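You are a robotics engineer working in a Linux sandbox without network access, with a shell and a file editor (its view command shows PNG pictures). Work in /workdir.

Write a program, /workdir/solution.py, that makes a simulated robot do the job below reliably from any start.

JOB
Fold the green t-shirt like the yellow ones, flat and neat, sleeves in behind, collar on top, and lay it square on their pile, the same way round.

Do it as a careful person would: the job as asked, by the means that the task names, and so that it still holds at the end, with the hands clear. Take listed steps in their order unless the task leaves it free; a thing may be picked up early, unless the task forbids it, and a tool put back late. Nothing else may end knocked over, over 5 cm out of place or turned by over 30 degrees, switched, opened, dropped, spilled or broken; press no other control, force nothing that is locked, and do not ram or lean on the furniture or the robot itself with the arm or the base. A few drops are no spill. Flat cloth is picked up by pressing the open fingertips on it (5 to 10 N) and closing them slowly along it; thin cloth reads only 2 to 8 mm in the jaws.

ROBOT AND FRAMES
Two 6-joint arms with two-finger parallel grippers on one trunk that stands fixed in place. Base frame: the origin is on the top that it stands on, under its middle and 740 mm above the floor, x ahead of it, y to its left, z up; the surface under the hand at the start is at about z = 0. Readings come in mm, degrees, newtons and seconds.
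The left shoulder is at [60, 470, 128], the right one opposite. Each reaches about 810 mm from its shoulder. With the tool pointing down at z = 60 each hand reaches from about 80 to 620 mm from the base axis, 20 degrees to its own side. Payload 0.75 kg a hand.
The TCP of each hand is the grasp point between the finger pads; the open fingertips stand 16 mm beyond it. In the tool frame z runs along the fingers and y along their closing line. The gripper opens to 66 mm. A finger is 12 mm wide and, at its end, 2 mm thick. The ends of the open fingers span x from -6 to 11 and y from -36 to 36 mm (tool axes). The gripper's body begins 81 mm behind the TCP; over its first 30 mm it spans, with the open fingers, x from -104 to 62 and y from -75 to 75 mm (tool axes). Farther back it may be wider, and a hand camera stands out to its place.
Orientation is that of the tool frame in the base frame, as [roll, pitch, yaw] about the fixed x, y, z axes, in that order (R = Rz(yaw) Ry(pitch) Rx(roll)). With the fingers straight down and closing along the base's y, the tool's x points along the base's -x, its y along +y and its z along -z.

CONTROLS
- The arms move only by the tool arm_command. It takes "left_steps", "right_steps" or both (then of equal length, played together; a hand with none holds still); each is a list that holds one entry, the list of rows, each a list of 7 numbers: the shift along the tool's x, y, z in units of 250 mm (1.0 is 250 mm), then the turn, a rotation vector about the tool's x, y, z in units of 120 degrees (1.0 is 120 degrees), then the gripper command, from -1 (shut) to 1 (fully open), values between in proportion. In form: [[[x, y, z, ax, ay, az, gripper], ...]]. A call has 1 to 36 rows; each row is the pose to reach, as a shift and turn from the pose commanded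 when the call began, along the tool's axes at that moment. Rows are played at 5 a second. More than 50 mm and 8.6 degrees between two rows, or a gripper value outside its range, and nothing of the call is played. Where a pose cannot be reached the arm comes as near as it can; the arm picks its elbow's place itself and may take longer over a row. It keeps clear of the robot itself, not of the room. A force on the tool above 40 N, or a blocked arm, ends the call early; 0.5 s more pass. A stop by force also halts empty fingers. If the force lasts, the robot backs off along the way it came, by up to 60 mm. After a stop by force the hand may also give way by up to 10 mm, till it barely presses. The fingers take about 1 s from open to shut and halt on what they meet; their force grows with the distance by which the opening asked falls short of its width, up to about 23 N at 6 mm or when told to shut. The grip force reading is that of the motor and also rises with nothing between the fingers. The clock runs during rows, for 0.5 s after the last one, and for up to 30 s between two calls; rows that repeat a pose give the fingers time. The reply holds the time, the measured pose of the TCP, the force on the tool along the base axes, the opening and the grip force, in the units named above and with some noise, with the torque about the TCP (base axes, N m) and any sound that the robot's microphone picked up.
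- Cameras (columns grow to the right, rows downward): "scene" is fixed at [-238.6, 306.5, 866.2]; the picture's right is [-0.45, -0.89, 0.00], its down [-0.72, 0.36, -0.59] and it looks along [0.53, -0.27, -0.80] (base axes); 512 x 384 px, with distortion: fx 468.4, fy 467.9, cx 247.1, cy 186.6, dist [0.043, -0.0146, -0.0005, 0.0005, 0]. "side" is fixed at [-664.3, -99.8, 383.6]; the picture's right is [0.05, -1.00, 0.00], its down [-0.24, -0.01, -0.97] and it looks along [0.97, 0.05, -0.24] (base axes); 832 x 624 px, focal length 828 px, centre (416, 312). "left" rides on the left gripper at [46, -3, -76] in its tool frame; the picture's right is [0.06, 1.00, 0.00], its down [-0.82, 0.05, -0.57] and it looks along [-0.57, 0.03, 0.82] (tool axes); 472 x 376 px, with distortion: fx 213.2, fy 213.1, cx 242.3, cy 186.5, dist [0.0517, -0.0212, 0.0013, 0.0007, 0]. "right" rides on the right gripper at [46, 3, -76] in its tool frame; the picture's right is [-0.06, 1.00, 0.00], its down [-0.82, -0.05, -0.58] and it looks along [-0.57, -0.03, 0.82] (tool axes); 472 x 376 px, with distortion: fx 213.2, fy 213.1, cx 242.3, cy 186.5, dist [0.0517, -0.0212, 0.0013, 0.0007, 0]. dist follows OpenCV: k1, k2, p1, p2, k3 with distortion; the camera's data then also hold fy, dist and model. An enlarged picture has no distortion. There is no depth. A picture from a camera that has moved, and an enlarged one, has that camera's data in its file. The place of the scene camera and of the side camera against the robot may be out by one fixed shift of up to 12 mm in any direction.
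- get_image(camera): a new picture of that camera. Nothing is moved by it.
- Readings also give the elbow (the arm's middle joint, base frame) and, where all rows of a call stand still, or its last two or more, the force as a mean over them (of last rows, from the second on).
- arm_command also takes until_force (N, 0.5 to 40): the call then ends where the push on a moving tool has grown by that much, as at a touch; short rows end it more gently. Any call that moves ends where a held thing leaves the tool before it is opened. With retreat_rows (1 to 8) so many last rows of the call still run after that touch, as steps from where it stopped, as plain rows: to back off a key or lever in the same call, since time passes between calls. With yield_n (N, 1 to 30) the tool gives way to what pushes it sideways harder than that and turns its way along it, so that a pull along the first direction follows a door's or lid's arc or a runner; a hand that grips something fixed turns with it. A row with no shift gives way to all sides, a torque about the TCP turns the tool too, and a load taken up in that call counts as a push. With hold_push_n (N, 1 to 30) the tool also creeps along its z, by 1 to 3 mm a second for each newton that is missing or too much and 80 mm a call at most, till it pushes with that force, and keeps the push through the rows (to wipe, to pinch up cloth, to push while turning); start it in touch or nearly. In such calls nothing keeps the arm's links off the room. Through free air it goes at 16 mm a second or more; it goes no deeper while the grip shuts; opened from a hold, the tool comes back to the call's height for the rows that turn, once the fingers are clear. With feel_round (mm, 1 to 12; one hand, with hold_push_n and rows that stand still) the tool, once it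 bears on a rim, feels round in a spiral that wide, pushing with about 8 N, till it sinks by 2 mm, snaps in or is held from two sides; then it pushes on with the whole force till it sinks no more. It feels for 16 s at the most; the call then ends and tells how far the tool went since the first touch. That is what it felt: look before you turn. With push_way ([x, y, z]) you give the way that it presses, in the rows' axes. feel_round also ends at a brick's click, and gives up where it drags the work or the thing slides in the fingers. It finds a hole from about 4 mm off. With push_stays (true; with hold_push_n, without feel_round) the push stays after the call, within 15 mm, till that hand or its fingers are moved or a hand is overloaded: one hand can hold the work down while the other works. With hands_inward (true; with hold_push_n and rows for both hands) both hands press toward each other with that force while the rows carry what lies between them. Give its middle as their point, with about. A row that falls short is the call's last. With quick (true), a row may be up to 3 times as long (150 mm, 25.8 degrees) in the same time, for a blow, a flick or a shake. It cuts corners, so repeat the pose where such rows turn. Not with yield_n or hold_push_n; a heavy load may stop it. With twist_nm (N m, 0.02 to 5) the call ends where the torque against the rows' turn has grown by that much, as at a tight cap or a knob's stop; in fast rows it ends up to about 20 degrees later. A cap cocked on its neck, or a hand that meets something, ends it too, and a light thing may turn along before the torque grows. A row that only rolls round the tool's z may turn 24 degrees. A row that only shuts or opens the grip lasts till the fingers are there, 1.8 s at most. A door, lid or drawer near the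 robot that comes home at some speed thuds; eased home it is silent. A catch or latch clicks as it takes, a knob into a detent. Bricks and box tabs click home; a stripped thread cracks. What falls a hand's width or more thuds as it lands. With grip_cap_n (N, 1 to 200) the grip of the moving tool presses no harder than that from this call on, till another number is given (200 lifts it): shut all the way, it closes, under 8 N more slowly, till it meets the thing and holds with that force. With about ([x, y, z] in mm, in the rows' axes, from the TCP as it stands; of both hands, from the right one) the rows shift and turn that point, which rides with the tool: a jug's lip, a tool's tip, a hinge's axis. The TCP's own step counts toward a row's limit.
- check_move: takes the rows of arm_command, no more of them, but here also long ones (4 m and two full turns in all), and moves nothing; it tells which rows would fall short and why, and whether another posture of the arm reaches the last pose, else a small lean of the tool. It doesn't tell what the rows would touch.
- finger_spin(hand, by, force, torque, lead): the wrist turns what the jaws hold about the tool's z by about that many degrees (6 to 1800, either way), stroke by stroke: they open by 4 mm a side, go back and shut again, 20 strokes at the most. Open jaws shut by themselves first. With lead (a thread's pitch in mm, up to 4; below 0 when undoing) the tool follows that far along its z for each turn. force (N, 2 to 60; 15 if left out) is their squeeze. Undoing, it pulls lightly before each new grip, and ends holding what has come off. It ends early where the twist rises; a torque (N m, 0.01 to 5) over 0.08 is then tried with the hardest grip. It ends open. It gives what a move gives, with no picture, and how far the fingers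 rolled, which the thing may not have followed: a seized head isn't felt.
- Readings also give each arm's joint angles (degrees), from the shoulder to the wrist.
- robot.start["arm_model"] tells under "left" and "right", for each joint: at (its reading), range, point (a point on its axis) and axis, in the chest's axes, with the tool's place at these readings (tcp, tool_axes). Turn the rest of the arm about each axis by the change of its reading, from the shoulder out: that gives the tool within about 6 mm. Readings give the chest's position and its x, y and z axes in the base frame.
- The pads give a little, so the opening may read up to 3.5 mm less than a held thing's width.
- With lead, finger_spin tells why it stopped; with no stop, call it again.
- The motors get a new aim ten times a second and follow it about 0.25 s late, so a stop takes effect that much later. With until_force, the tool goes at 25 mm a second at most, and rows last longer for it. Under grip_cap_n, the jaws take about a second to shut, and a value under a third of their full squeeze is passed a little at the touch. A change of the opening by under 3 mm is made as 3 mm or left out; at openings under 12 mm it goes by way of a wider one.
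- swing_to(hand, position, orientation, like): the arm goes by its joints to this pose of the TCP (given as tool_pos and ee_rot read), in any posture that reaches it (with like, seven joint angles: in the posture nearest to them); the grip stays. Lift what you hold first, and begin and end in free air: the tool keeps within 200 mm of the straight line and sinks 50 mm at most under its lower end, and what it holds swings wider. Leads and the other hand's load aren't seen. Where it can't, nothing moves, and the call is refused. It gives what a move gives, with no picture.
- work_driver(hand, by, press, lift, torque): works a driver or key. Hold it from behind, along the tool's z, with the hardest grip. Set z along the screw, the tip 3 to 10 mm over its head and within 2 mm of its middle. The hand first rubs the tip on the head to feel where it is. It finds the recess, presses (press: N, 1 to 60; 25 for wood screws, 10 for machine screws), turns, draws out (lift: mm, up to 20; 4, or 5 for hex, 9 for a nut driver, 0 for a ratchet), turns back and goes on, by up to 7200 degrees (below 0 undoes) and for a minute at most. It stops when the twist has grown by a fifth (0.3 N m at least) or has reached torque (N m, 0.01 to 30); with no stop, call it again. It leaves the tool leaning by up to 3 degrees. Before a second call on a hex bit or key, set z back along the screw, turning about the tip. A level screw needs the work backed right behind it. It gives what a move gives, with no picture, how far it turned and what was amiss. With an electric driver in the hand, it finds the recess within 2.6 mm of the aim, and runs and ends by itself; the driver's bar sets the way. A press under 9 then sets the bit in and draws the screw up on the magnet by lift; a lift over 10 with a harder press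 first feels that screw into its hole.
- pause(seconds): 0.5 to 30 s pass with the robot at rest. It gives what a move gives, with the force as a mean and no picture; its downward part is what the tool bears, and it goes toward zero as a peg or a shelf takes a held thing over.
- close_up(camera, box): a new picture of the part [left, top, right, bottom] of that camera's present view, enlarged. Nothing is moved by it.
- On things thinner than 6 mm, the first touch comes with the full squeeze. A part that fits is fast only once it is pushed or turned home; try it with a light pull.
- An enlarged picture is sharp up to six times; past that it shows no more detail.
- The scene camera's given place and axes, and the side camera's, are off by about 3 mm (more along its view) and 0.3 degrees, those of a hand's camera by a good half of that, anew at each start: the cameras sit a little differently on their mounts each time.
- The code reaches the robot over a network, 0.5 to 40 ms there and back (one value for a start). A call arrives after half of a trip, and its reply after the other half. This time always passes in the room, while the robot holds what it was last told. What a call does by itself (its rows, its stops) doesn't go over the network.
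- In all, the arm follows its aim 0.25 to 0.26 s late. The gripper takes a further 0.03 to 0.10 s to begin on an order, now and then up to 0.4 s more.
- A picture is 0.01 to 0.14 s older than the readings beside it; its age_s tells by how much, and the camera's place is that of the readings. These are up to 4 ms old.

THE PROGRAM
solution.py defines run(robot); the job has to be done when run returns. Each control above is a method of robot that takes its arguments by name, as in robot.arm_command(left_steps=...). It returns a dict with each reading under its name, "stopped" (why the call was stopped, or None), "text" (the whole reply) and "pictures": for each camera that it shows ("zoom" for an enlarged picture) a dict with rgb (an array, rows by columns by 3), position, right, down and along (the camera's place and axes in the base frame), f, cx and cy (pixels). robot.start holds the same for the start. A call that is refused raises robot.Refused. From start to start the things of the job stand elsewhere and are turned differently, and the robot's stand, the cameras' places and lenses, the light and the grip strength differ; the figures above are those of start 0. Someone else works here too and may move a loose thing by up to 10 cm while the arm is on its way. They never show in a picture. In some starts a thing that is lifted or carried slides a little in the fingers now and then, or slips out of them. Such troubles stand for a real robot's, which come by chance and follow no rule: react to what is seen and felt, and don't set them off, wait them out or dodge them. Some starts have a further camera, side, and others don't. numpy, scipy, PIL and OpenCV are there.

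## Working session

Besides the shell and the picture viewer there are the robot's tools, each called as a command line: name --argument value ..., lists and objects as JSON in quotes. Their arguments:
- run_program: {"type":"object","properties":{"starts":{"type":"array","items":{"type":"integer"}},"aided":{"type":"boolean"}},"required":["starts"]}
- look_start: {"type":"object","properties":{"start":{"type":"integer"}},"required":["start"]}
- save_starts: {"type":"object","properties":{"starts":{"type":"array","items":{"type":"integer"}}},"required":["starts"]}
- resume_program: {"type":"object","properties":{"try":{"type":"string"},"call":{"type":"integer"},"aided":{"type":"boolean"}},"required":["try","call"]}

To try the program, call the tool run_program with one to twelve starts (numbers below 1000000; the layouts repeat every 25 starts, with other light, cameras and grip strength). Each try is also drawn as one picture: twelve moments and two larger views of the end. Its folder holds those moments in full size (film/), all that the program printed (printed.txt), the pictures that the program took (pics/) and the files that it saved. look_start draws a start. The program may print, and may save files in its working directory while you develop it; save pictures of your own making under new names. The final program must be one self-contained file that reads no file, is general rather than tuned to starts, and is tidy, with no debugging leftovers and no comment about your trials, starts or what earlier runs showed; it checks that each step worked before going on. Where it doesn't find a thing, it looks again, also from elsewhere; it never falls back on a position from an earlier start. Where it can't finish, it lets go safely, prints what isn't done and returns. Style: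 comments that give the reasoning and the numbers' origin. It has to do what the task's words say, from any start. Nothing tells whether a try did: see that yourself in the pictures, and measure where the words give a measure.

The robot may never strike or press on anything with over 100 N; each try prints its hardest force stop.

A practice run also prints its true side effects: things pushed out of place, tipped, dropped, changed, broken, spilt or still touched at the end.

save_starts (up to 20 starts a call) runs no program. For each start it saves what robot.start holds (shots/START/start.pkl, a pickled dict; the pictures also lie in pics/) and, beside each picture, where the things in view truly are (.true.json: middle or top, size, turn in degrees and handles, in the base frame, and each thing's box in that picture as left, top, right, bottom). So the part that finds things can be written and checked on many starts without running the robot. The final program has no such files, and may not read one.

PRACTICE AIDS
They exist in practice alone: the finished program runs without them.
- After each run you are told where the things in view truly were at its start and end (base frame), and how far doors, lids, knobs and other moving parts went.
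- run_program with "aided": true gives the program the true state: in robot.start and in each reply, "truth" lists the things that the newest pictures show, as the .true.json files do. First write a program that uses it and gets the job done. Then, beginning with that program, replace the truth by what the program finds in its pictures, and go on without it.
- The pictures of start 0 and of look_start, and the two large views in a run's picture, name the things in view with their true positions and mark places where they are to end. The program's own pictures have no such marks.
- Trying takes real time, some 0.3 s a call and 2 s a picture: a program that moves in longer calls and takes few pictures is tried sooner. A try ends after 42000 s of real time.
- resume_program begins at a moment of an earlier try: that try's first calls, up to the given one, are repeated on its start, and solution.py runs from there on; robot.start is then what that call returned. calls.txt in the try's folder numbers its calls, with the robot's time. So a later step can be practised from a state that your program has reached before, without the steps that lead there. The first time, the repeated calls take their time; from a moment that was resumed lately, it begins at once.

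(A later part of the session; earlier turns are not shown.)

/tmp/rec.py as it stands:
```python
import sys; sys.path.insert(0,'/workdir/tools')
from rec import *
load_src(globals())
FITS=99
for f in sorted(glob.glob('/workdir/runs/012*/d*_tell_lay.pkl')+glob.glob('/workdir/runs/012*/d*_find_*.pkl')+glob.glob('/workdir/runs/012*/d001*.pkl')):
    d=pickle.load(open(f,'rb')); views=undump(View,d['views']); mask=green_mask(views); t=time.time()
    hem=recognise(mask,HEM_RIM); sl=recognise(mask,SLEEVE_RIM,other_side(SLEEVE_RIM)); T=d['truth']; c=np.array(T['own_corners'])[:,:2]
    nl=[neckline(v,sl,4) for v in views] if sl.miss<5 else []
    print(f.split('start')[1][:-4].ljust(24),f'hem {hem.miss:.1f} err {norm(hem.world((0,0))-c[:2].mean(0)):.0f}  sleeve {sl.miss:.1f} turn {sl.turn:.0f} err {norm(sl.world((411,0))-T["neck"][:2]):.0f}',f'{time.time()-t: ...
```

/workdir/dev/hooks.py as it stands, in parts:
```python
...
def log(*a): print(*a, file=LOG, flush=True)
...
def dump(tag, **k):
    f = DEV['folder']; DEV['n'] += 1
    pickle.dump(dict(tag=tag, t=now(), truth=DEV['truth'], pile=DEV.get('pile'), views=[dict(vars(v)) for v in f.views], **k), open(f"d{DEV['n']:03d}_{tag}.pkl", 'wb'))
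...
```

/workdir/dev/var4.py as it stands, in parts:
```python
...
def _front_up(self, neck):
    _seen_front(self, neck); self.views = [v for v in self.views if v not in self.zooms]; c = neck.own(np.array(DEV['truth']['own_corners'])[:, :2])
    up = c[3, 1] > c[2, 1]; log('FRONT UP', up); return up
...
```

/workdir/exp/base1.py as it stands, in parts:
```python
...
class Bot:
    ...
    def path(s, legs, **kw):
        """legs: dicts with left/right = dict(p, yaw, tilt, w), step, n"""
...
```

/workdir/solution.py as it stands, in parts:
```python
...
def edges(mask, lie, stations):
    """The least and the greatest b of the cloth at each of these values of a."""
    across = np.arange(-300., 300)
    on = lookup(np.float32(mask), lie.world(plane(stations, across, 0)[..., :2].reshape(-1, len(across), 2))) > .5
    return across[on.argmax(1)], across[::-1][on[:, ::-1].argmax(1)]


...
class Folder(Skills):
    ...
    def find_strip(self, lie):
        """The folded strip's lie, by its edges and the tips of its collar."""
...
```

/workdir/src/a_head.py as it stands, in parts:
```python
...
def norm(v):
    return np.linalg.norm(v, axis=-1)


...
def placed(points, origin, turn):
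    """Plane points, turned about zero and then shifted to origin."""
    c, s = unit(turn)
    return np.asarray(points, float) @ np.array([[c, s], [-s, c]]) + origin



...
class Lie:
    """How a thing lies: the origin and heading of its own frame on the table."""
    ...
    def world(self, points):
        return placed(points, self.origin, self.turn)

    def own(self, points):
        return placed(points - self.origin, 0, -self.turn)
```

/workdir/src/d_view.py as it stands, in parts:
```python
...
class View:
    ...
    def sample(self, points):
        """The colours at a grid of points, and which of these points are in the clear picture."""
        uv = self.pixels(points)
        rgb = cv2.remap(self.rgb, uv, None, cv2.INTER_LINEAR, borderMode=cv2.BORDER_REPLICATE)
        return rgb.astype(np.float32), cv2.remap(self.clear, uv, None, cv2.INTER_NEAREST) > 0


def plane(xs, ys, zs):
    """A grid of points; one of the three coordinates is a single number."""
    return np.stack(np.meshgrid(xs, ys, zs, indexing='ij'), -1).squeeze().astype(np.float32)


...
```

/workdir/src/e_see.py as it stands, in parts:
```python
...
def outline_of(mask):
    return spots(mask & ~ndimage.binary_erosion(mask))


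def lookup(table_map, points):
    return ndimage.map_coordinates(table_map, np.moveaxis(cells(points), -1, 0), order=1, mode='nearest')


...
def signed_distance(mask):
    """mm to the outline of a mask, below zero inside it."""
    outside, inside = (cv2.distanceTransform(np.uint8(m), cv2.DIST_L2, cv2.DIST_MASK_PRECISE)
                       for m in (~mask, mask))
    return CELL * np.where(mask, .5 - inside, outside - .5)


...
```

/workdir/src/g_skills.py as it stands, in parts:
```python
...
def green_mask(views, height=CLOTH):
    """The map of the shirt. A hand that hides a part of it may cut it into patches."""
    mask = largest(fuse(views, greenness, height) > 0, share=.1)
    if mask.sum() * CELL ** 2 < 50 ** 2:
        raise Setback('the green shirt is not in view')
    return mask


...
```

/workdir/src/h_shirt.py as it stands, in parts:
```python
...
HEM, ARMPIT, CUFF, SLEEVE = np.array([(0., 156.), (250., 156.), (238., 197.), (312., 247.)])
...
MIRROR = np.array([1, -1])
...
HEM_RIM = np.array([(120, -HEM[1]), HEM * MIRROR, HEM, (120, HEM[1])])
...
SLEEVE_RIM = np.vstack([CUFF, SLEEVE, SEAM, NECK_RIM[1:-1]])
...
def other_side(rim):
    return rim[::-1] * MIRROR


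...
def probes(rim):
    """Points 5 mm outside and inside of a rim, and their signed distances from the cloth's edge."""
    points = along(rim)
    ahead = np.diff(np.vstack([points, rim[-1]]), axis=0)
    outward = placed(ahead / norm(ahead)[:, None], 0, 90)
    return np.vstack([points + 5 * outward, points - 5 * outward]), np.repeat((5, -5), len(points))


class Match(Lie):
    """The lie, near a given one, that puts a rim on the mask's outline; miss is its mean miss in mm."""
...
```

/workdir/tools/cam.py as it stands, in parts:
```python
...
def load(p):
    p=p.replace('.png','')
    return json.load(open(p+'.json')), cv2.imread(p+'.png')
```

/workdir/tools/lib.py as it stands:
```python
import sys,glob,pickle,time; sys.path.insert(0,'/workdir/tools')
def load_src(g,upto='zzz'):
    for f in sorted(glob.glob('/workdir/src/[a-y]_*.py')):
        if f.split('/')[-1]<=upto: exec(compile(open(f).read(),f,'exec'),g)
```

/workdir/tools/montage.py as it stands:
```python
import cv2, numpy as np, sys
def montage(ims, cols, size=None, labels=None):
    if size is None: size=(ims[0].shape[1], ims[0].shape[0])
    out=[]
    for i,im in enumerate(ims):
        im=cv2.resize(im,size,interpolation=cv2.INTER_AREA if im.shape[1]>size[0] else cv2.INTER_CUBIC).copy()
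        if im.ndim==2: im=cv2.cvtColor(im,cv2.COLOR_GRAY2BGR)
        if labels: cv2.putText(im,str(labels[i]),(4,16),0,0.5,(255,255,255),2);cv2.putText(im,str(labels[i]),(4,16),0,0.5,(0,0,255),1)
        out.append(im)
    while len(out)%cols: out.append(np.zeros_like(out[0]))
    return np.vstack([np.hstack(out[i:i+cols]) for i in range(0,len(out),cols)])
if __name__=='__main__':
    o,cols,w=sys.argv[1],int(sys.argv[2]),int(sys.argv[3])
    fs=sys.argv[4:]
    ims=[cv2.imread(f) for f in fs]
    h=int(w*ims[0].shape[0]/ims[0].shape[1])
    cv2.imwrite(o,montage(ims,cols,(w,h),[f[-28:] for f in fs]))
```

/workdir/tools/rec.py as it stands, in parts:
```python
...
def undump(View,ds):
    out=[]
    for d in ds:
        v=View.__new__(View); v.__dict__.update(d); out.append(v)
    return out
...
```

View /workdir/view/top.jpg

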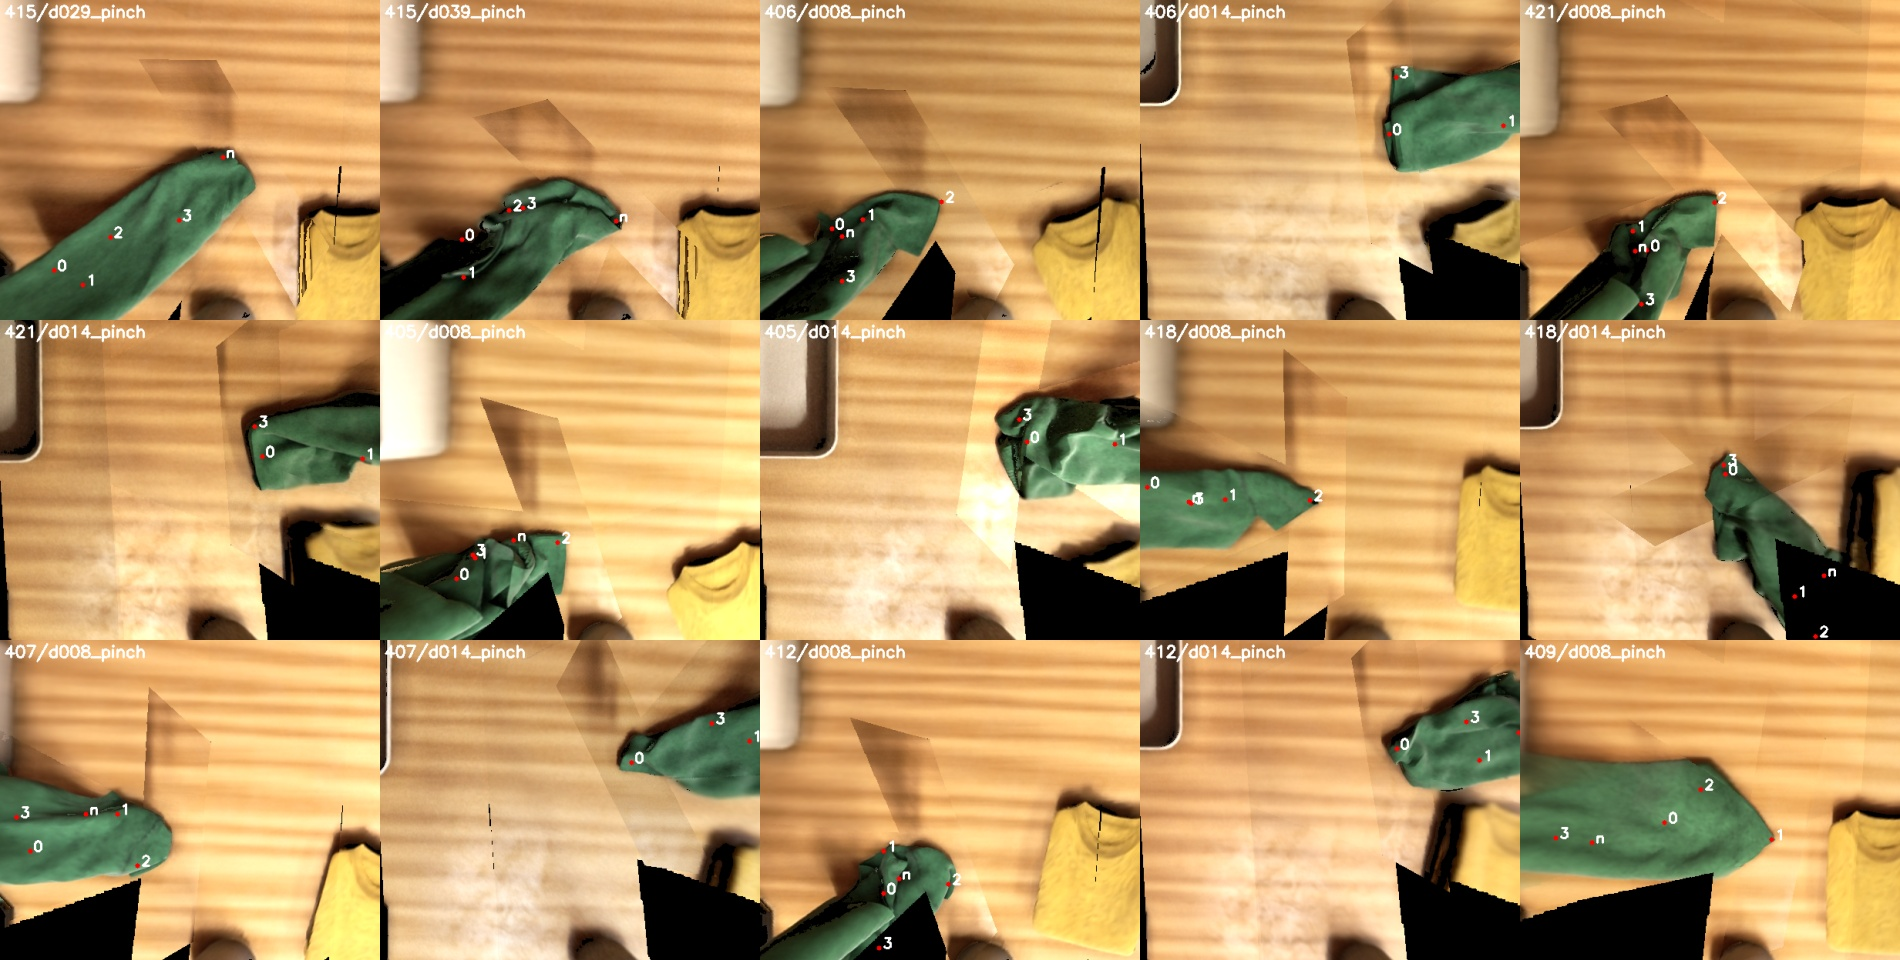

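```bash
cd /workdir; cat tools/rec.py tools/necks.py; cat > /tmp/nk.py <<'E'
import sys; sys.path.insert(0,'/workdir/tools')
from top import *
import glob
ims=[]; data=[]
for f in sorted(glob.glob('/workdir/runs/014*/d*_front_up.pkl')):
    d=pickle.load(open(f,'rb')); views=undump(View,d['views']); lie=Lie(*d['args'][0][1:3])
    c=lie.own(np.array(d['truth']['own_corners'])[:,:2]); up=c[3,1]>c[2,1]
    print(f[-28:],up,[(v.camera,v.rgb.shape[:2],int(v.focal[0])) for v in views])
E
python3 /tmp/nk.py | cut -c1-400 | head -8
```

```text
import sys; sys.path.insert(0,'/workdir/tools')
from lib import *
def undump(View,ds):
    out=[]
    for d in ds:
        v=View.__new__(View); v.__dict__.update(d); out.append(v)
    return out
class FakeRobot:
    start={'pictures':{'scene':0,'left':0,'right':0,'side':0}}
class FakeArms:
    robot=FakeRobot()
"""necks.py out files...: the neck region in the shirt's frame, by the best views; F/B = true face."""
import sys; sys.path.insert(0,'/workdir/tools')
from rec import *
load_src(globals())
from montage import montage
RIM=np.array([(400,105),COLLAR_TIP,NAPE,NAPE*MIRROR,COLLAR_TIP*MIRROR,(400,-105)])
def neck_of(f):
    d=pickle.load(open(f,'rb')); views=undump(View,d['views']); t=d['truth']
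    if t['neck'][2]>25: return None
    mask=green_mask(views); n=np.array(t['neck'][:2]); best=None
    for turn in range(0,360,30):
        m=Match(mask,RIM,Lie(n-placed((411,0),0,turn),turn))
        if norm(m.world((411,0))-n)<25 and (best is None or m.miss<best.miss): best=m
    if best is None or best.miss>3.6: return None
    c=best.own(np.array(t['own_corners'])[:,:2]); return views,best,c[3,1]>c[2,1]
if __name__=='__main__':
  ims=[]
  for f in sys.argv[2:]:
    r=neck_of(f)
    if not r: continue
    views,lie,front=r; g=plane(np.arange(440,310,-.6),np.arange(95,-95,-.6),5); g[...,:2]=lie.world(g[...,:2]); c=at(lie.world((380,0)),0)
    def q(v):
        rgb,seen=v.sample(g); r=c-v.pos; return 1e-9+(seen&(greenness(rgb)>0))[60:170,60:-60].mean()**4*v.focal[0]*abs(r[2])/norm(r)**2
    for v in sorted(views,key=q)[::-1][:1]:
        rgb,seen=v.sample(g); m=np.median(rgb[80:,60:-60,1]); im=np.uint8(np.clip((rgb[...,1]/m-1)*300+128,0,255)); im=cv2.cvtColor(im,cv2.COLOR_GRAY2BGR)
        cv2.putText(im,'FB'[not front]+f.split('start')[-1][:8]+f' {v.camera[0]} {1/q(v):.1f} m{lie.miss:.1f}',(3,18),0,.65,(0,0,255),2); ims.append(im); print(f,front)
  cv2.imwrite(sys.argv[1],montage(ims,8,(237,162)))
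4_start405/d025_front_up.pkl True [('scene', (384, 512), 523), ('left', (376, 472), 213), ('right', (376, 472), 213), ('left', (376, 472), 213), ('right', (376, 472), 213), ('left', (376, 472), 1069), ('right', (376, 472), 1229)]
4_start406/d029_front_up.pkl False [('scene', (384, 512), 448), ('left', (376, 472), 213), ('right', (376, 472), 213), ('left', (376, 472), 213), ('right', (376, 472), 213), ('left', (376, 472), 1366), ('right', (376, 472), 769), ('right', (376, 472), 642)]
4_start407/d019_front_up.pkl False [('scene', (384, 512), 523), ('left', (376, 472), 213), ('right', (376, 472), 213), ('left', (376, 472), 213), ('right', (376, 472), 213), ('left', (376, 472), 1401), ('right', (376, 472), 614)]
4_start407/d026_front_up.pkl True [('scene', (384, 512), 523), ('left', (376, 472), 213), ('right', (376, 472), 213), ('left', (376, 472), 213), ('right', (376, 472), 213), ('left', (376, 472), 1016), ('right', (376, 472), 1097), ('left', (376, 472), 638)]
4_start407/d033_front_up.pkl True [('scene', (384, 512), 523), ('left', (376, 472), 213), ('right', (376, 472), 213), ('left', (376, 472), 213), ('right', (376, 472), 213), ('left', (376, 472), 1226), ('right', (376, 472), 881)]
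4_start407/d040_front_up.pkl True [('scene', (384, 512), 523), ('left', (376, 472), 213), ('right', (376, 472), 213), ('left', (376, 472), 213), ('right', (376, 472), 213), ('left', (376, 472), 1216), ('right', (376, 472), 872)]
4_start407/d047_front_up.pkl True [('scene', (384, 512), 523), ('left', (376, 472), 213), ('right', (376, 472), 213), ('left', (376, 472), 213), ('right', (376, 472), 213), ('left', (376, 472), 1230), ('right', (376, 472), 909)]
4_start407/d054_front_up.pkl True [('scene', (384, 512), 523), ('left', (376, 472), 213), ('right', (376, 472), 213), ('left', (376, 472), 213), ('right', (376, 472), 213), ('left', (376, 472), 1040), ('right', (376, 472), 1083), ('left', (376, 472), 633)]
```

```bash
cd /workdir; cat > /tmp/nk.py <<'E'
import sys; sys.path.insert(0,'/workdir/tools')
from top import *
import glob
ims=[]; data=[]
for f in sorted(glob.glob('/workdir/runs/014*/d*_front_up.pkl')):
    d=pickle.load(open(f,'rb')); views=undump(View,d['views']); lie=Lie(*d['args'][0][1:3])
    c=lie.own(np.array(d['truth']['own_corners'])[:,:2]); up=c[3,1]>c[2,1]
    zs=[v for v in views if v.focal[0]>560]
    if not zs: print(f,'no zoom'); continue
    mask=green_mask([v for v in views if v.focal[0]<560])
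    data.append((f,up,lie,zs,mask))
    v=zs[-1]; g=plane(np.arange(440,315,-.5),np.arange(90,-90,-.5),5); g[...,:2]=lie.world(g[...,:2])
    rgb,seen=v.sample(g); m=np.median(rgb[80:,60:-60,1]); im=np.uint8(np.clip((rgb[...,1]/m-1)*300+128,0,255)); im=cv2.cvtColor(im,cv2.COLOR_GRAY2BGR)
    cv2.putText(im,'BF'[int(up)]+f.split('start')[-1][:8]+f' {v.camera[0]} {v.focal[0]:.0f}',(3,18),0,.65,(0,0,255),2); ims.append(im)
pickle.dump([(f,up,(l.origin,l.turn),[vars(z) for z in zs],m) for f,up,l,zs,m in data],open('/tmp/necks.pkl','wb'))
cv2.imwrite('/workdir/view/necks.jpg',montage(ims,6,(320,222))); print(len(ims))
E
python3 /tmp/nk.py
```

```text
29
```

View /workdir/view/necks.jpg

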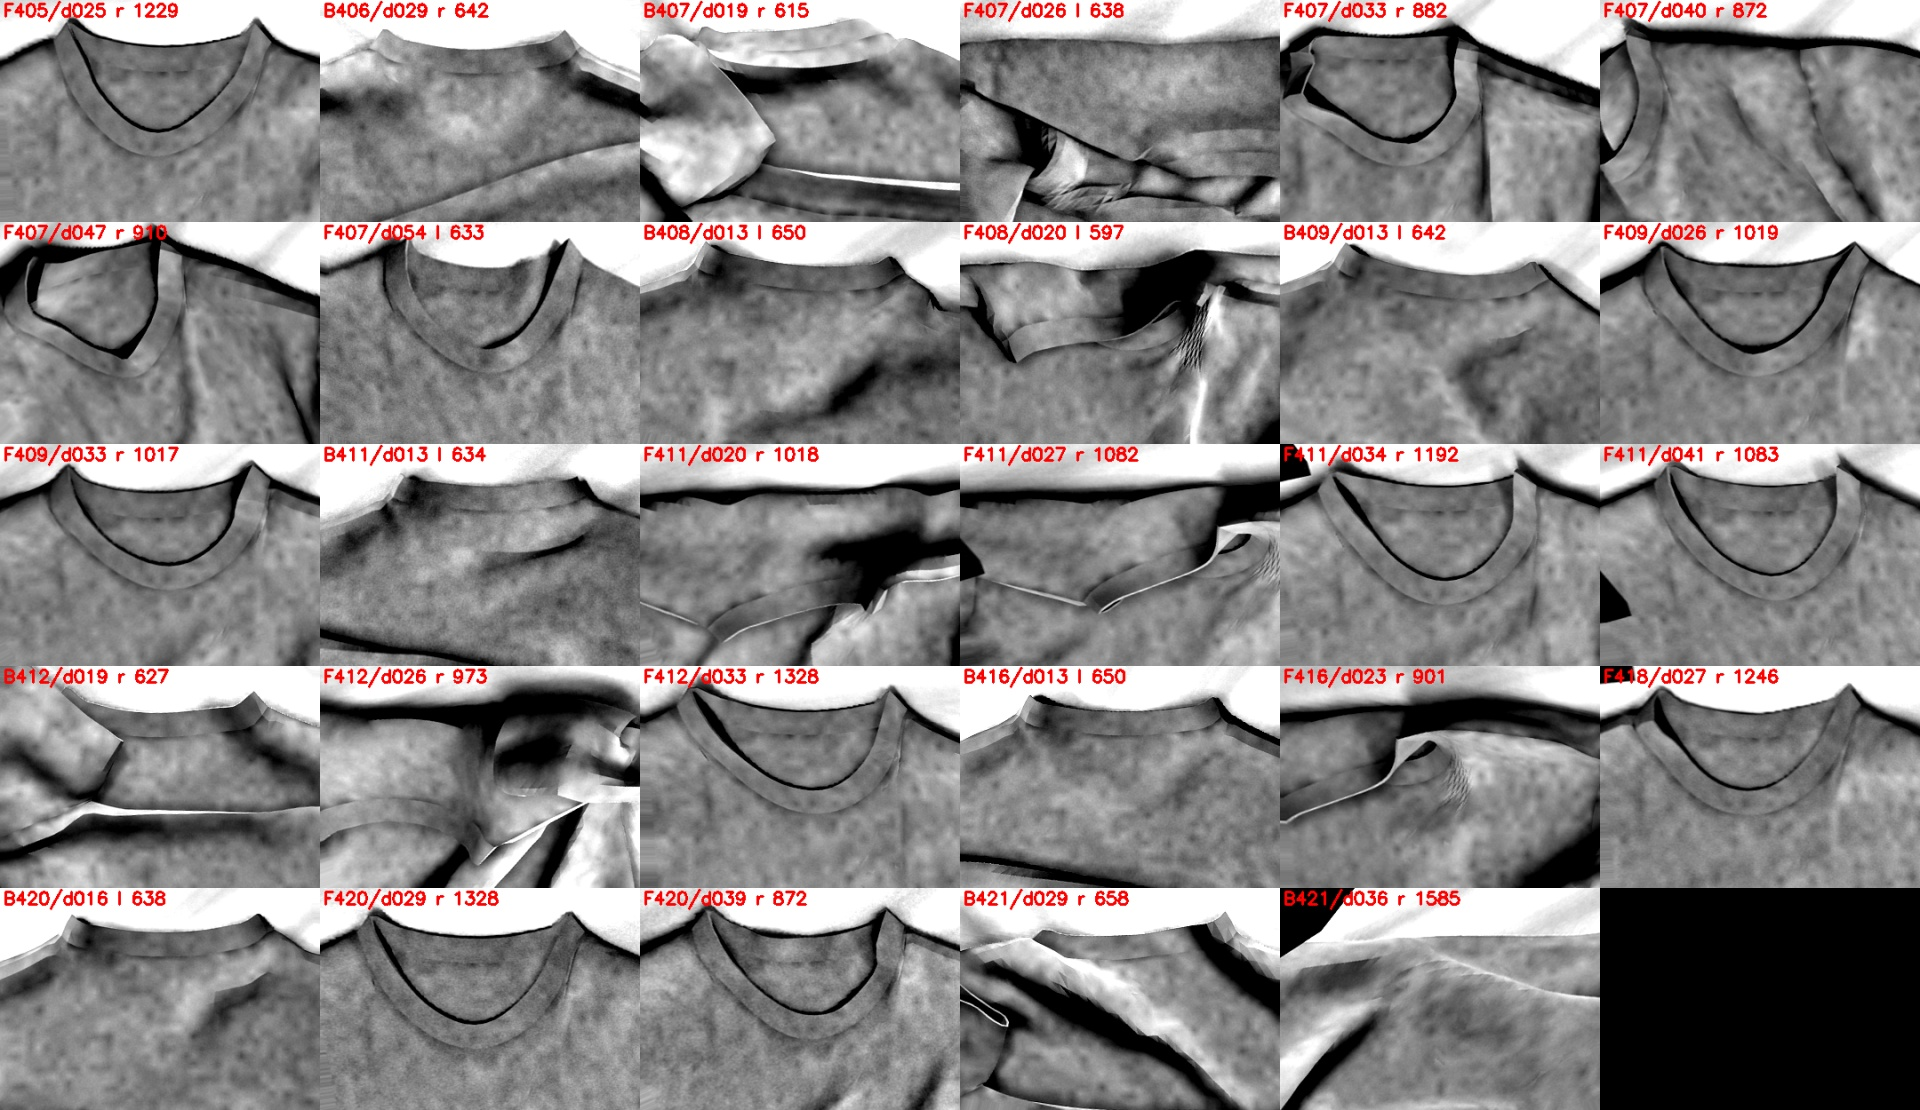

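```bash
cd /workdir; cat > /tmp/nk2.py <<'E'
import sys; sys.path.insert(0,'/workdir/tools')
from top import *
import time
def neckline(view, lie, height, pc=30):
    grid = plane(np.arange(320., 440, .5), np.arange(-90., 90, .5), height)
    grid[..., :2] = lie.world(grid[..., :2])
    rgb, seen = view.sample(grid)
    light = cv2.GaussianBlur(np.log(rgb[..., 1] + 10), (0, 0), 1.2)
    dark = cv2.morphologyEx(light, cv2.MORPH_BLACKHAT, cv2.getStructuringElement(cv2.MORPH_ELLIPSE,(15,15))) * seen
    dark = cv2.dilate(dark, np.ones((5, 5), np.uint8))
    across = np.sin(np.linspace(-1.1, 1.1, 25))
    best=(0,)
    low, mid, half, power = np.meshgrid(np.arange(350, 382, 2), np.arange(-24, 25, 2), np.arange(38,56,3), (2, 2.6, 3.4))
    low, mid, half, power = (v.reshape(-1,1) for v in (low, mid, half, power))
    a = low + 55 * abs(across) ** power; b = mid + half * across
    s = np.percentile(dark[np.int32((a - 320) * 2), np.int32((b + 90) * 2)], pc, axis=1)
    k=s.argmax(); return s[k]-np.median(s), low[k,0], mid[k,0], half[k,0], power[k,0]
for f,up,l,zs,m in pickle.load(open('/tmp/necks.pkl','rb')):
    t=time.time(); print('BF'[int(up)],f.split('start')[-1][:8],*[f'{z.camera[0]}{z.focal[0]:.0f}: '+' '.join(f'{neckline(z,Lie(*l),5,pc)[0]:.3f}' for pc in (20,35,50))+' '+str(np.round(neckline(z,Lie(*l),5)[1:],1).tolist()) for z in undump(View,zs)],sep=' | ')
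E
python3 /tmp/nk2.py
```

```text
F | 405/d025 | l1069: 0.049 0.112 1.274 [368.0, 0.0, 50.0, 2.0] | r1229: 0.371 0.535 0.545 [368.0, 2.0, 44.0, 2.6]
B | 406/d029 | l1366: 0.018 0.021 0.025 [374.0, -12.0, 50.0, 3.4] | r769: 0.017 0.020 0.026 [350.0, -24.0, 47.0, 2.6] | r642: 0.016 0.020 0.037 [350.0, -24.0, 44.0, 3.4]
B | 407/d019 | l1402: 0.013 0.016 0.037 [362.0, 0.0, 47.0, 2.0] | r615: 0.019 0.031 0.062 [360.0, -6.0, 53.0, 2.0]
F | 407/d026 | l1017: 0.024 0.049 0.407 [358.0, 22.0, 44.0, 3.4] | r1098: 0.018 0.027 0.028 [370.0, 22.0, 50.0, 2.0] | l638: 0.023 0.039 0.101 [362.0, 24.0, 41.0, 3.4]
F | 407/d033 | l1226: 0.034 0.045 0.261 [352.0, 18.0, 50.0, 2.6] | r882: 0.148 0.538 0.687 [362.0, 24.0, 38.0, 3.4]
F | 407/d040 | l1217: 0.014 0.020 0.032 [354.0, 24.0, 53.0, 2.0] | r872: 0.023 0.029 0.041 [352.0, -12.0, 41.0, 2.0]
F | 407/d047 | l1230: 0.023 0.035 0.045 [352.0, 24.0, 53.0, 2.6] | r910: 0.036 0.046 0.139 [352.0, 20.0, 38.0, 2.6]
F | 407/d054 | l1040: 0.079 0.099 0.980 [358.0, 8.0, 50.0, 2.0] | r1083: 0.280 0.529 0.592 [370.0, -2.0, 53.0, 2.0] | l633: 0.071 0.108 0.807 [362.0, 8.0, 53.0, 2.0]
B | 408/d013 | l792: 0.014 0.019 0.028 [376.0, -6.0, 50.0, 3.4] | r1346: 0.012 0.015 0.024 [360.0, 6.0, 44.0, 3.4] | l650: 0.017 0.017 0.021 [372.0, -18.0, 38.0, 2.0]
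F | 408/d020 | l1027: 0.054 0.077 0.085 [370.0, 24.0, 50.0, 3.4] | r1096: 0.020 0.071 0.098 [368.0, 20.0, 38.0, 3.4] | l597: 0.042 0.060 0.084 [368.0, 20.0, 44.0, 2.6]
B | 409/d013 | r1483: 0.011 0.018 0.028 [360.0, 0.0, 50.0, 3.4] | l642: 0.016 0.022 0.029 [364.0, -22.0, 53.0, 3.4]
F | 409/d026 | l1099: 0.049 0.097 0.397 [360.0, 10.0, 50.0, 2.0] | r1019: 0.370 0.529 0.759 [368.0, 4.0, 53.0, 2.0]
F | 409/d033 | l1081: 0.069 0.085 0.415 [364.0, 6.0, 53.0, 2.0] | r1017: 0.315 0.502 0.563 [374.0, -6.0, 41.0, 3.4]
B | 411/d013 | l846: 0.023 0.033 0.043 [372.0, -18.0, 53.0, 2.6] | r1282: 0.015 0.030 0.039 [376.0, -12.0, 47.0, 2.0] | l634: 0.020 0.029 0.060 [374.0, -20.0, 50.0, 3.4]
F | 411/d020 | l1124: 0.026 0.042 0.091 [350.0, 20.0, 53.0, 3.4] | r1018: 0.014 0.018 0.046 [350.0, -20.0, 53.0, 3.4]
F | 411/d027 | l1080: 0.044 0.127 0.180 [360.0, 16.0, 38.0, 3.4] | r1082: 0.045 0.071 0.122 [356.0, -14.0, 41.0, 3.4]
F | 411/d034 | l1016: 0.054 0.089 0.596 [354.0, 10.0, 50.0, 2.0] | r1192: 0.302 0.442 0.489 [366.0, 0.0, 50.0, 2.6]
F | 411/d041 | l1109: 0.055 0.081 0.376 [358.0, 8.0, 50.0, 2.0] | r1083: 0.222 0.324 0.354 [366.0, -4.0, 53.0, 2.0]
B | 412/d019 | l1389: 0.013 0.022 0.034 [380.0, 10.0, 38.0, 2.0] | r768: 0.033 0.048 0.168 [358.0, -18.0, 41.0, 3.4] | r627: 0.026 0.050 0.108 [360.0, -18.0, 47.0, 3.4]
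F | 412/d026 | l1158: 0.013 0.023 0.054 [352.0, -2.0, 50.0, 3.4] | r973: 0.017 0.027 0.040 [350.0, 22.0, 38.0, 3.4]
F | 412/d033 | l1041: 0.070 0.086 0.843 [372.0, -4.0, 50.0, 2.0] | r1328: 0.167 0.277 0.465 [372.0, -2.0, 53.0, 2.6]
B | 416/d013 | l964: 0.021 0.029 0.034 [380.0, -2.0, 41.0, 2.6] | r1216: 0.017 0.021 0.029 [364.0, -12.0, 53.0, 2.0] | l650: 0.020 0.022 0.032 [358.0, -12.0, 50.0, 2.0]
F | 416/d023 | l1394: 0.045 0.062 0.145 [376.0, -4.0, 41.0, 2.0] | r901: 0.022 0.029 0.054 [372.0, -10.0, 44.0, 2.0]
F | 418/d027 | l1028: 0.043 0.100 0.981 [374.0, -4.0, 47.0, 2.6] | r1246: 0.148 0.304 0.436 [372.0, 8.0, 53.0, 2.6]
B | 420/d016 | l771: 0.016 0.027 0.036 [366.0, -22.0, 53.0, 2.0] | r1368: 0.017 0.023 0.025 [378.0, -24.0, 53.0, 2.6] | l638: 0.015 0.023 0.030 [366.0, -22.0, 53.0, 2.0]
F | 420/d029 | l917: 0.058 0.108 0.940 [368.0, 8.0, 53.0, 3.4] | r1328: 0.214 0.548 0.582 [366.0, 6.0, 50.0, 2.6]
F | 420/d039 | l1235: 0.056 0.085 0.299 [364.0, 0.0, 53.0, 2.0] | r872: 0.276 0.352 0.519 [370.0, -6.0, 47.0, 2.6]
B | 421/d029 | l1440: 0.033 0.043 0.079 [374.0, 10.0, 38.0, 2.6] | r658: 0.023 0.033 0.120 [356.0, -12.0, 53.0, 2.6]
B | 421/d036 | r1585: 0.018 0.023 0.022 [358.0, -12.0, 47.0, 3.4]
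```

```bash
cd /workdir; for r in 012_start200 013_start300 014_start405; do echo $r; grep -E '^(LEAD|TURNING|TAPER|LOOP|WAD) ' runs/$r/solution.py | cut -c1-40; done; grep -h VARIANT runs/013*/log.txt; cat dev/var3.py; cat > tools/strips.py <<'E'
"""strips.py RUN...: width and centring of each strip"""
import sys; sys.path.insert(0,'/workdir/tools')
from top import *
import glob
for r in sys.argv[1:]:
  for f in sorted(glob.glob(f'/workdir/runs/{r}_start*/d*find_strip.pkl')):
    d=pickle.load(open(f,'rb')); views=undump(View,d['views']); o=d['out'] or d['args'][0]; lie=Lie(*o[1:3]); mask=green_mask(views,8); plan=Lie(*d['args'][0][1:3])
    st=np.array([20.,100,200,300,380]); lo,hi=edges(mask,lie,st); t=d['truth']; n=lie.own(np.array(t['neck'][:2])); c=lie.own(np.array(t['own_corners'])[:,:2])
    plo,phi=edges(mask,plan,st)
    print(f.split('start')[-1][:8],'w',(hi-lo).astype(int),'near',plo.astype(int),'far',phi.astype(int),'neck',n.round().astype(int),'hems',c[:2].round().astype(int).tolist(),'slv',c[2:].round().astype(int).tolist())
E
python3 tools/strips.py 013 014
```

```text
012_start200
TAPER = 5.         # the folded strip is
LOOP = 3.          # cloth that each hal
WAD = 15.          # cloth between the f
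TURNING = 150.
LEAD = 85.
013_start300
TAPER = 5.         # the folded strip is
LOOP = 8.          # cloth that each hal
WAD = 10.          # cloth between the f
TURNING = 150.
LEAD = 82.
014_start405
TAPER = 5.         # the folded strip is
LOOP = 8.          # cloth that each hal
WAD = 10.          # cloth between the f
TURNING = 150.
LEAD = 82.
VARIANT 90.0 0.0 17.0 130.0
VARIANT 90.0 110.0 17.0 130.0
VARIANT 0.0 0.0 30.0 130.0
VARIANT 90.0 110.0 30.0 130.0
VARIANT 90.0 0.0 17.0 115.0
VARIANT 0.0 110.0 17.0 115.0
VARIANT 90.0 0.0 30.0 115.0
VARIANT 90.0 110.0 30.0 115.0
VARIANT 0.0 0.0 17.0 142.0
VARIANT 90.0 110.0 17.0 142.0
VARIANT 90.0 0.0 30.0 142.0
VARIANT 0.0 110.0 30.0 142.0
# ---- aided stand-ins and variants
_seen_front = Folder.front_up
def _front_up(self, neck):
    seen = _seen_front(self, neck); c = np.array(DEV['truth']['own_corners'])[:, :2]
    up = norm(c[0] - neck.world(HEM)) < norm(c[1] - neck.world(HEM)); log('FRONT UP', up, 'seen', seen, [v.camera[0] + f'{x:.2f}' for v in self.views for x in [neckline(v, neck, CLOTH)] if x is not None]); return up
Folder.front_up = _front_up
CAP = 8200
STARTS = [300, 301, 302, 303, 304, 310, 313, 314, 317, 319, 322, 323]
def variant():
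    global CLOSING, PEEL, EDGE_IN, GRIP_B
    k = STARTS.index(START) if START in STARTS else 0
    CLOSING = (90., 90., 0.)[k % 3]; PEEL = (0., 110.)[k % 2]; EDGE_IN = (17., 17., 30., 30.)[k % 4]; GRIP_B = (130., 115., 142.)[k // 4]
    log('VARIANT', CLOSING, PEEL, EDGE_IN, GRIP_B)
405/d032 w [175 172 165 163 166] near [-87 -83 -82 -80 -82] far [87 90 84 82 83] neck [407  15] hems [[-26, -1], [-17, -36]] slv [[322, 59], [308, -76]]
408/d027 w [187 187 189 193 182] near [-87 -86 -91 -96 -95] far [103 101 100  96  89] neck [416  39] hems [[-15, 31], [22, -38]] slv [[324, -22], [304, -74]]
409/d040 w [150 161 171 167 172] near [-76 -80 -83 -86 -90] far [70 81 86 80 80] neck [411   3] hems [[23, -5], [3, -4]] slv [[330, 53], [320, -65]]
411/d048 w [142 146 158 165 158] near [-80 -73 -74 -80 -84] far [62 75 84 82 74] neck [412  10] hems [[15, -15], [5, -5]] slv [[332, 42], [310, -80]]
412/d040 w [177 177 175 170 157] near [-90 -92 -92 -91 -88] far [88 84 82 78 69] neck [421  26] hems [[6, 54], [8, -62]] slv [[337, 61], [286, -21]]
416/d030 w [182 193 193 200 190] near [ -88  -94  -95 -102  -98] far [92 99 99 97 95] neck [417  53] hems [[-21, 30], [25, -35]] slv [[325, -38], [285, -85]]
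418/d034 w [157 160 163 172 159] near [-79 -77 -80 -89 -84] far [76 81 82 80 76] neck [414  16] hems [[11, -22], [0, -21]] slv [[326, 51], [317, -89]]
```

```bash
cd /workdir; python3 tools/stages.py 014 408 412 411 416; ls runs/014_start412/ | grep -E 's0(4|3[5-9])'; ls runs/014_start409/ | grep -E 's04'
```

```text
s036_carry.jpg
s037_fold_sides.jpg
s038_fold_sides.jpg
s039_release.jpg
s041_nip.jpg
s043_stack.jpg
s044_carry.jpg
s045_stack.jpg
s046_release.jpg
s048_end.jpg
s041_nip.jpg
s043_stack.jpg
s044_carry.jpg
s045_stack.jpg
s046_release.jpg
s048_end.jpg
```

View /workdir/view/stages.jpg

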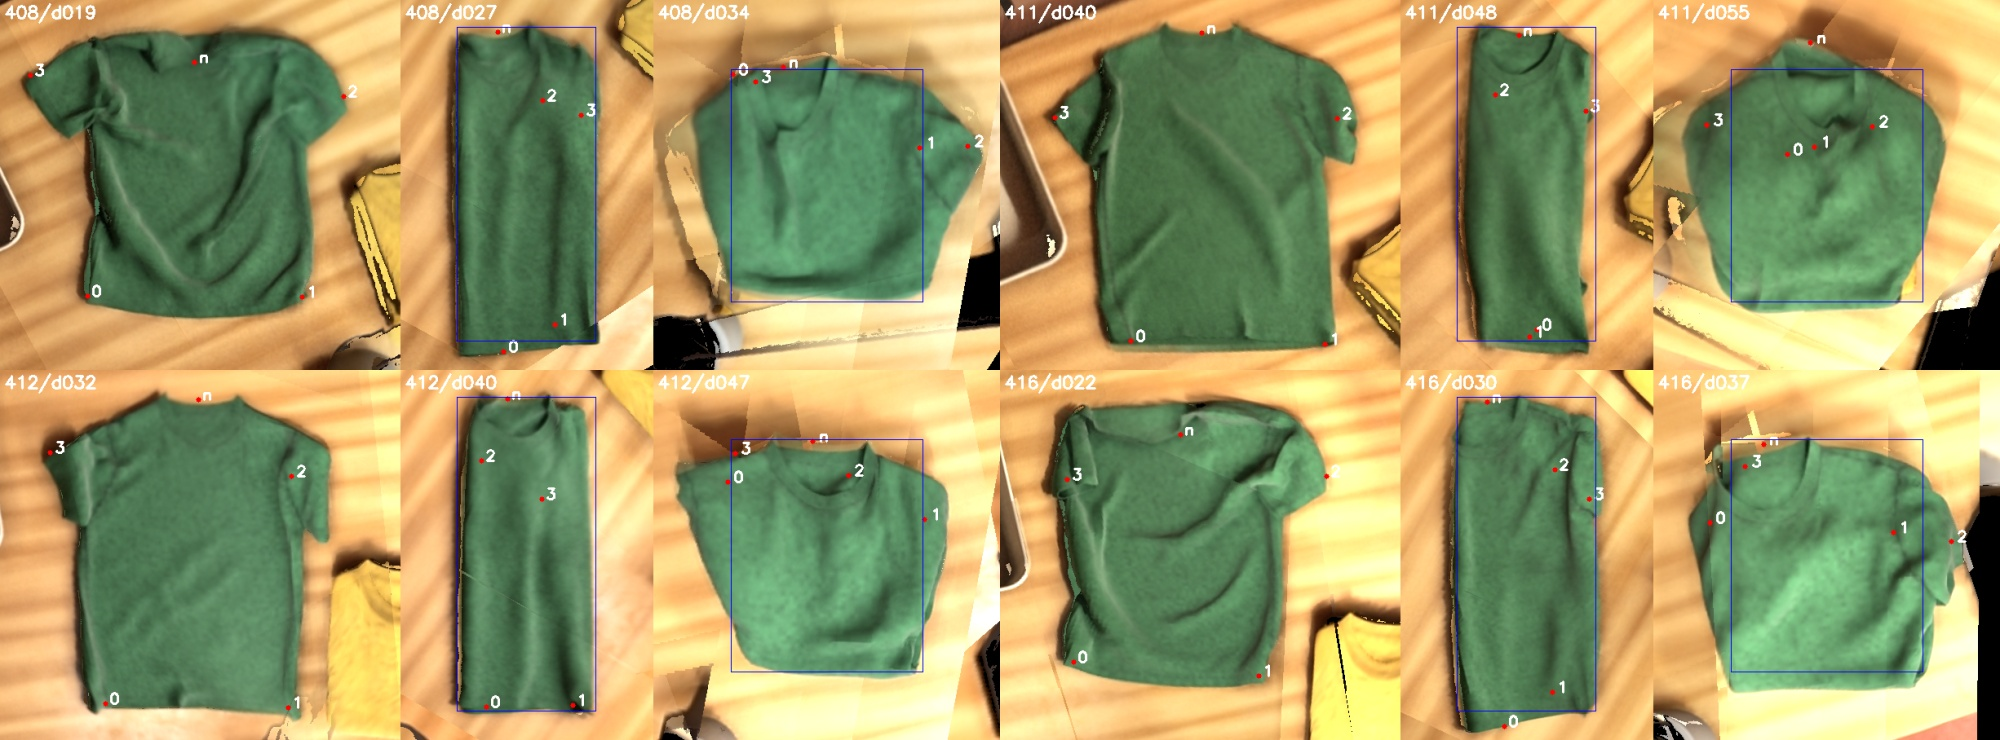

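```bash
cd /workdir; cat > /tmp/hm.py <<'E'
import sys; sys.path.insert(0,'/workdir/tools')
from top import *
import glob,re
def rec(mask,rims,turns):
    distance, outline, options = signed_distance(mask), outline_of(mask), []
    for rim in rims:
        (points, expected), anchor = probes(rim), rim[len(rim) // 2]
        for turn in turns:
            found = lookup(distance, outline[:, None] + placed(points[::3] - anchor, 0, turn))
            miss = np.minimum(abs(found - expected[::3]), 20).mean(1)
            options.append((miss.min(), rim, Lie(outline[miss.argmin()] - placed(anchor, 0, turn), turn)))
    _, rim, lie = min(options, key=lambda option: option[0])
    return Match(mask, rim, lie)
for f in sorted(glob.glob('/workdir/runs/01[34]*/d*_find_ends.pkl')):
    d=pickle.load(open(f,'rb'))
    if d['args'] or d['t']<70: continue
    views=undump(View,d['views']); mask=green_mask(views); c=np.array(d['truth']['own_corners'])[:,:2]
    h=rec(mask,[HEM_RIM],range(-45,46,5)); n=rec(mask,[SLEEVE_RIM,other_side(SLEEVE_RIM)],range(0,360,5))
    e=min(max(norm(h.world(HEM)-c[i]),norm(h.world(HEM*MIRROR)-c[1-i])) for i in (0,1))
    print(f.split('start')[-1][:8],f'hem {h.miss:.1f} turn {h.turn:.0f} err {e:.0f} | neck {n.miss:.1f} turn {n.turn:.0f} err {norm(n.world((411,0))-d["truth"]["neck"][:2]):.0f}')
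E
python3 /tmp/hm.py
```

```text
300/d017 hem 10.5 turn 70 err 105 | neck 6.0 turn -138 err 89
300/d042 hem 9.9 turn 39 err 269 | neck 7.1 turn 29 err 48
301/d012 hem 9.5 turn 51 err 105 | neck 2.1 turn 141 err 4
301/d018 hem 7.9 turn 46 err 358 | neck 4.8 turn 161 err 292
301/d028 hem 1.6 turn 6 err 7 | neck 8.3 turn 172 err 246
301/d034 hem 11.2 turn -40 err 151 | neck 3.4 turn 138 err 8
301/d040 hem 10.0 turn 37 err 300 | neck 4.6 turn 111 err 289
301/d051 hem 6.4 turn -51 err 56 | neck 5.7 turn -137 err 7
301/d061 hem 7.3 turn -45 err 94 | neck 5.4 turn -115 err 78
301/d071 hem 7.1 turn -50 err 72 | neck 6.1 turn 157 err 242
301/d081 hem 7.1 turn -47 err 73 | neck 6.2 turn -119 err 71
302/d012 hem 10.6 turn -24 err 419 | neck 2.2 turn 172 err 11
302/d018 hem 11.7 turn -10 err 235 | neck 4.0 turn 123 err 280
302/d034 hem 7.4 turn 51 err 282 | neck 5.4 turn -159 err 161
302/d044 hem 7.7 turn 45 err 346 | neck 3.5 turn -111 err 2
302/d050 hem 12.6 turn -6 err 254 | neck 3.4 turn 124 err 320
302/d061 hem 6.0 turn -31 err 23 | neck 4.9 turn 121 err 398
302/d071 hem 7.7 turn -25 err 65 | neck 5.7 turn -179 err 256
303/d018 hem 7.3 turn 3 err 218 | neck 2.8 turn -150 err 15
303/d024 hem 7.9 turn 34 err 357 | neck 5.5 turn 99 err 320
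303/d034 hem 7.5 turn 28 err 316 | neck 6.9 turn 156 err 233
303/d037 hem 7.4 turn 28 err 316 | neck 7.0 turn 156 err 233
303/d040 hem 7.5 turn 27 err 316 | neck 6.9 turn 156 err 233
304/d018 hem 10.0 turn 51 err 193 | neck 2.4 turn 136 err 8
304/d024 hem 6.4 turn 39 err 365 | neck 3.2 turn 101 err 292
304/d034 hem 8.8 turn 13 err 345 | neck 6.3 turn 86 err 374
304/d044 hem 8.1 turn 16 err 342 | neck 2.2 turn -138 err 6
304/d050 hem 7.3 turn 39 err 358 | neck 5.4 turn 99 err 290
304/d061 hem 7.6 turn 30 err 313 | neck 5.8 turn 96 err 365
304/d071 hem 8.1 turn -42 err 65 | neck 5.8 turn 165 err 221
310/d012 hem 9.0 turn -16 err 433 | neck 1.8 turn 174 err 4
310/d015 hem 9.0 turn -16 err 433 | neck 1.7 turn 174 err 4
310/d018 hem 9.1 turn -15 err 433 | neck 1.7 turn 174 err 4
313/d017 hem 12.5 turn 30 err 156 | neck 9.5 turn -54 err 107
313/d033 hem 1.3 turn 36 err 5 | neck 6.4 turn -30 err 140
313/d042 hem 2.0 turn 34 err 7 | neck 6.1 turn -117 err 205
314/d012 hem 8.4 turn -35 err 466 | neck 2.0 turn 174 err 3
314/d018 hem 7.5 turn -35 err 96 | neck 5.7 turn 117 err 305
314/d028 hem 4.1 turn -29 err 23 | neck 6.3 turn 123 err 423
314/d038 hem 3.4 turn -29 err 24 | neck 6.2 turn 122 err 394
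314/d044 hem 7.8 turn -11 err 426 | neck 2.1 turn 141 err 20
314/d051 hem 7.5 turn 61 err 297 | neck 5.5 turn 131 err 289
314/d061 hem 9.8 turn -13 err 393 | neck 1.5 turn 173 err 3
314/d067 hem 6.5 turn 52 err 284 | neck 6.4 turn 98 err 307
314/d077 hem 7.7 turn 20 err 329 | neck 1.6 turn 172 err 2
314/d083 hem 6.4 turn -25 err 43 | neck 5.2 turn 128 err 305
317/d012 hem 2.1 turn 11 err 11 | neck 5.8 turn 165 err 227
317/d018 hem 11.6 turn -47 err 208 | neck 3.2 turn 128 err 23
317/d024 hem 2.7 turn -43 err 21 | neck 5.9 turn 110 err 265
317/d027 hem 2.8 turn -43 err 21 | neck 6.9 turn 121 err 280
317/d030 hem 2.7 turn -43 err 21 | neck 5.8 turn 110 err 265
319/d018 hem 7.5 turn 13 err 263 | neck 1.8 turn -139 err 3
319/d024 hem 8.6 turn 34 err 353 | neck 4.3 turn 108 err 361
319/d034 hem 8.1 turn -10 err 348 | neck 2.6 turn 146 err 7
319/d040 hem 6.8 turn 51 err 279 | neck 5.6 turn 127 err 330
319/d062 hem 10.2 turn 33 err 298 | neck 2.6 turn -134 err 10
319/d069 hem 7.5 turn 44 err 306 | neck 4.4 turn -39 err 12
319/d075 hem 2.8 turn -42 err 18 | neck 5.4 turn 164 err 402
322/d017 hem 12.0 turn 14 err 111 | neck 8.4 turn -24 err 134
322/d026 hem 12.2 turn -1 err 247 | neck 11.5 turn 151 err 162
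323/d012 hem 10.3 turn 64 err 121 | neck 1.6 turn 136 err 10
323/d018 hem 9.8 turn 37 err 288 | neck 4.1 turn 114 err 321
323/d028 hem 7.8 turn -20 err 354 | neck 2.3 turn 134 err 2
323/d034 hem 6.6 turn 42 err 327 | neck 4.4 turn 164 err 302
323/d044 hem 7.0 turn 27 err 316 | neck 6.1 turn 90 err 391
323/d051 hem 7.1 turn 44 err 304 | neck 3.3 turn 135 err 23
323/d054 hem 7.1 turn 44 err 303 | neck 3.3 turn 136 err 21
323/d060 hem 8.9 turn 38 err 348 | neck 4.1 turn 100 err 284
323/d070 hem 8.9 turn 18 err 360 | neck 5.4 turn 156 err 251
323/d080 hem 7.8 turn 14 err 330 | neck 1.7 turn -138 err 2
323/d086 hem 8.1 turn 38 err 337 | neck 4.4 turn 155 err 300
323/d096 hem 8.5 turn 14 err 311 | neck 1.8 turn -138 err 2
405/d018 hem 2.5 turn 3 err 22 | neck 6.1 turn -149 err 174
406/d018 hem 7.5 turn 48 err 305 | neck 5.2 turn -150 err 6
406/d028 hem 7.0 turn 12 err 246 | neck 3.8 turn -145 err 8
406/d035 hem 2.0 turn 10 err 13 | neck 6.3 turn -143 err 210
406/d045 hem 2.0 turn 3 err 2 | neck 6.6 turn -64 err 139
407/d018 hem 7.1 turn 24 err 291 | neck 3.9 turn -130 err 10
408/d012 hem 8.1 turn -8 err 291 | neck 2.7 turn 146 err 4
409/d012 hem 9.2 turn 51 err 111 | neck 2.0 turn 139 err 2
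409/d019 hem 1.4 turn -9 err 16 | neck 5.8 turn 49 err 127
411/d012 hem 9.9 turn 60 err 130 | neck 3.4 turn 137 err 11
412/d018 hem 8.6 turn 29 err 353 | neck 2.0 turn -139 err 3
415/d013 hem 11.7 turn 63 err 130 | neck 8.1 turn -94 err 197
415/d023 hem 11.6 turn 29 err 382 | neck 6.2 turn 95 err 413
415/d033 hem 8.9 turn 27 err 312 | neck 5.5 turn -117 err 248
415/d043 hem 8.2 turn 33 err 319 | neck 6.1 turn 97 err 368
416/d012 hem 10.4 turn 50 err 117 | neck 3.2 turn 126 err 4
418/d018 hem 1.2 turn -6 err 9 | neck 6.3 turn -158 err 256
420/d015 hem 7.7 turn -16 err 303 | neck 3.1 turn 140 err 16
420/d022 hem 1.0 turn 5 err 14 | neck 6.6 turn 68 err 101
421/d018 hem 4.1 turn -9 err 26 | neck 5.6 turn 143 err 262
421/d028 hem 8.0 turn 19 err 322 | neck 2.9 turn -134 err 20
421/d046 hem 6.7 turn 0 err 795 | neck 5.4 turn 157 err 201
```

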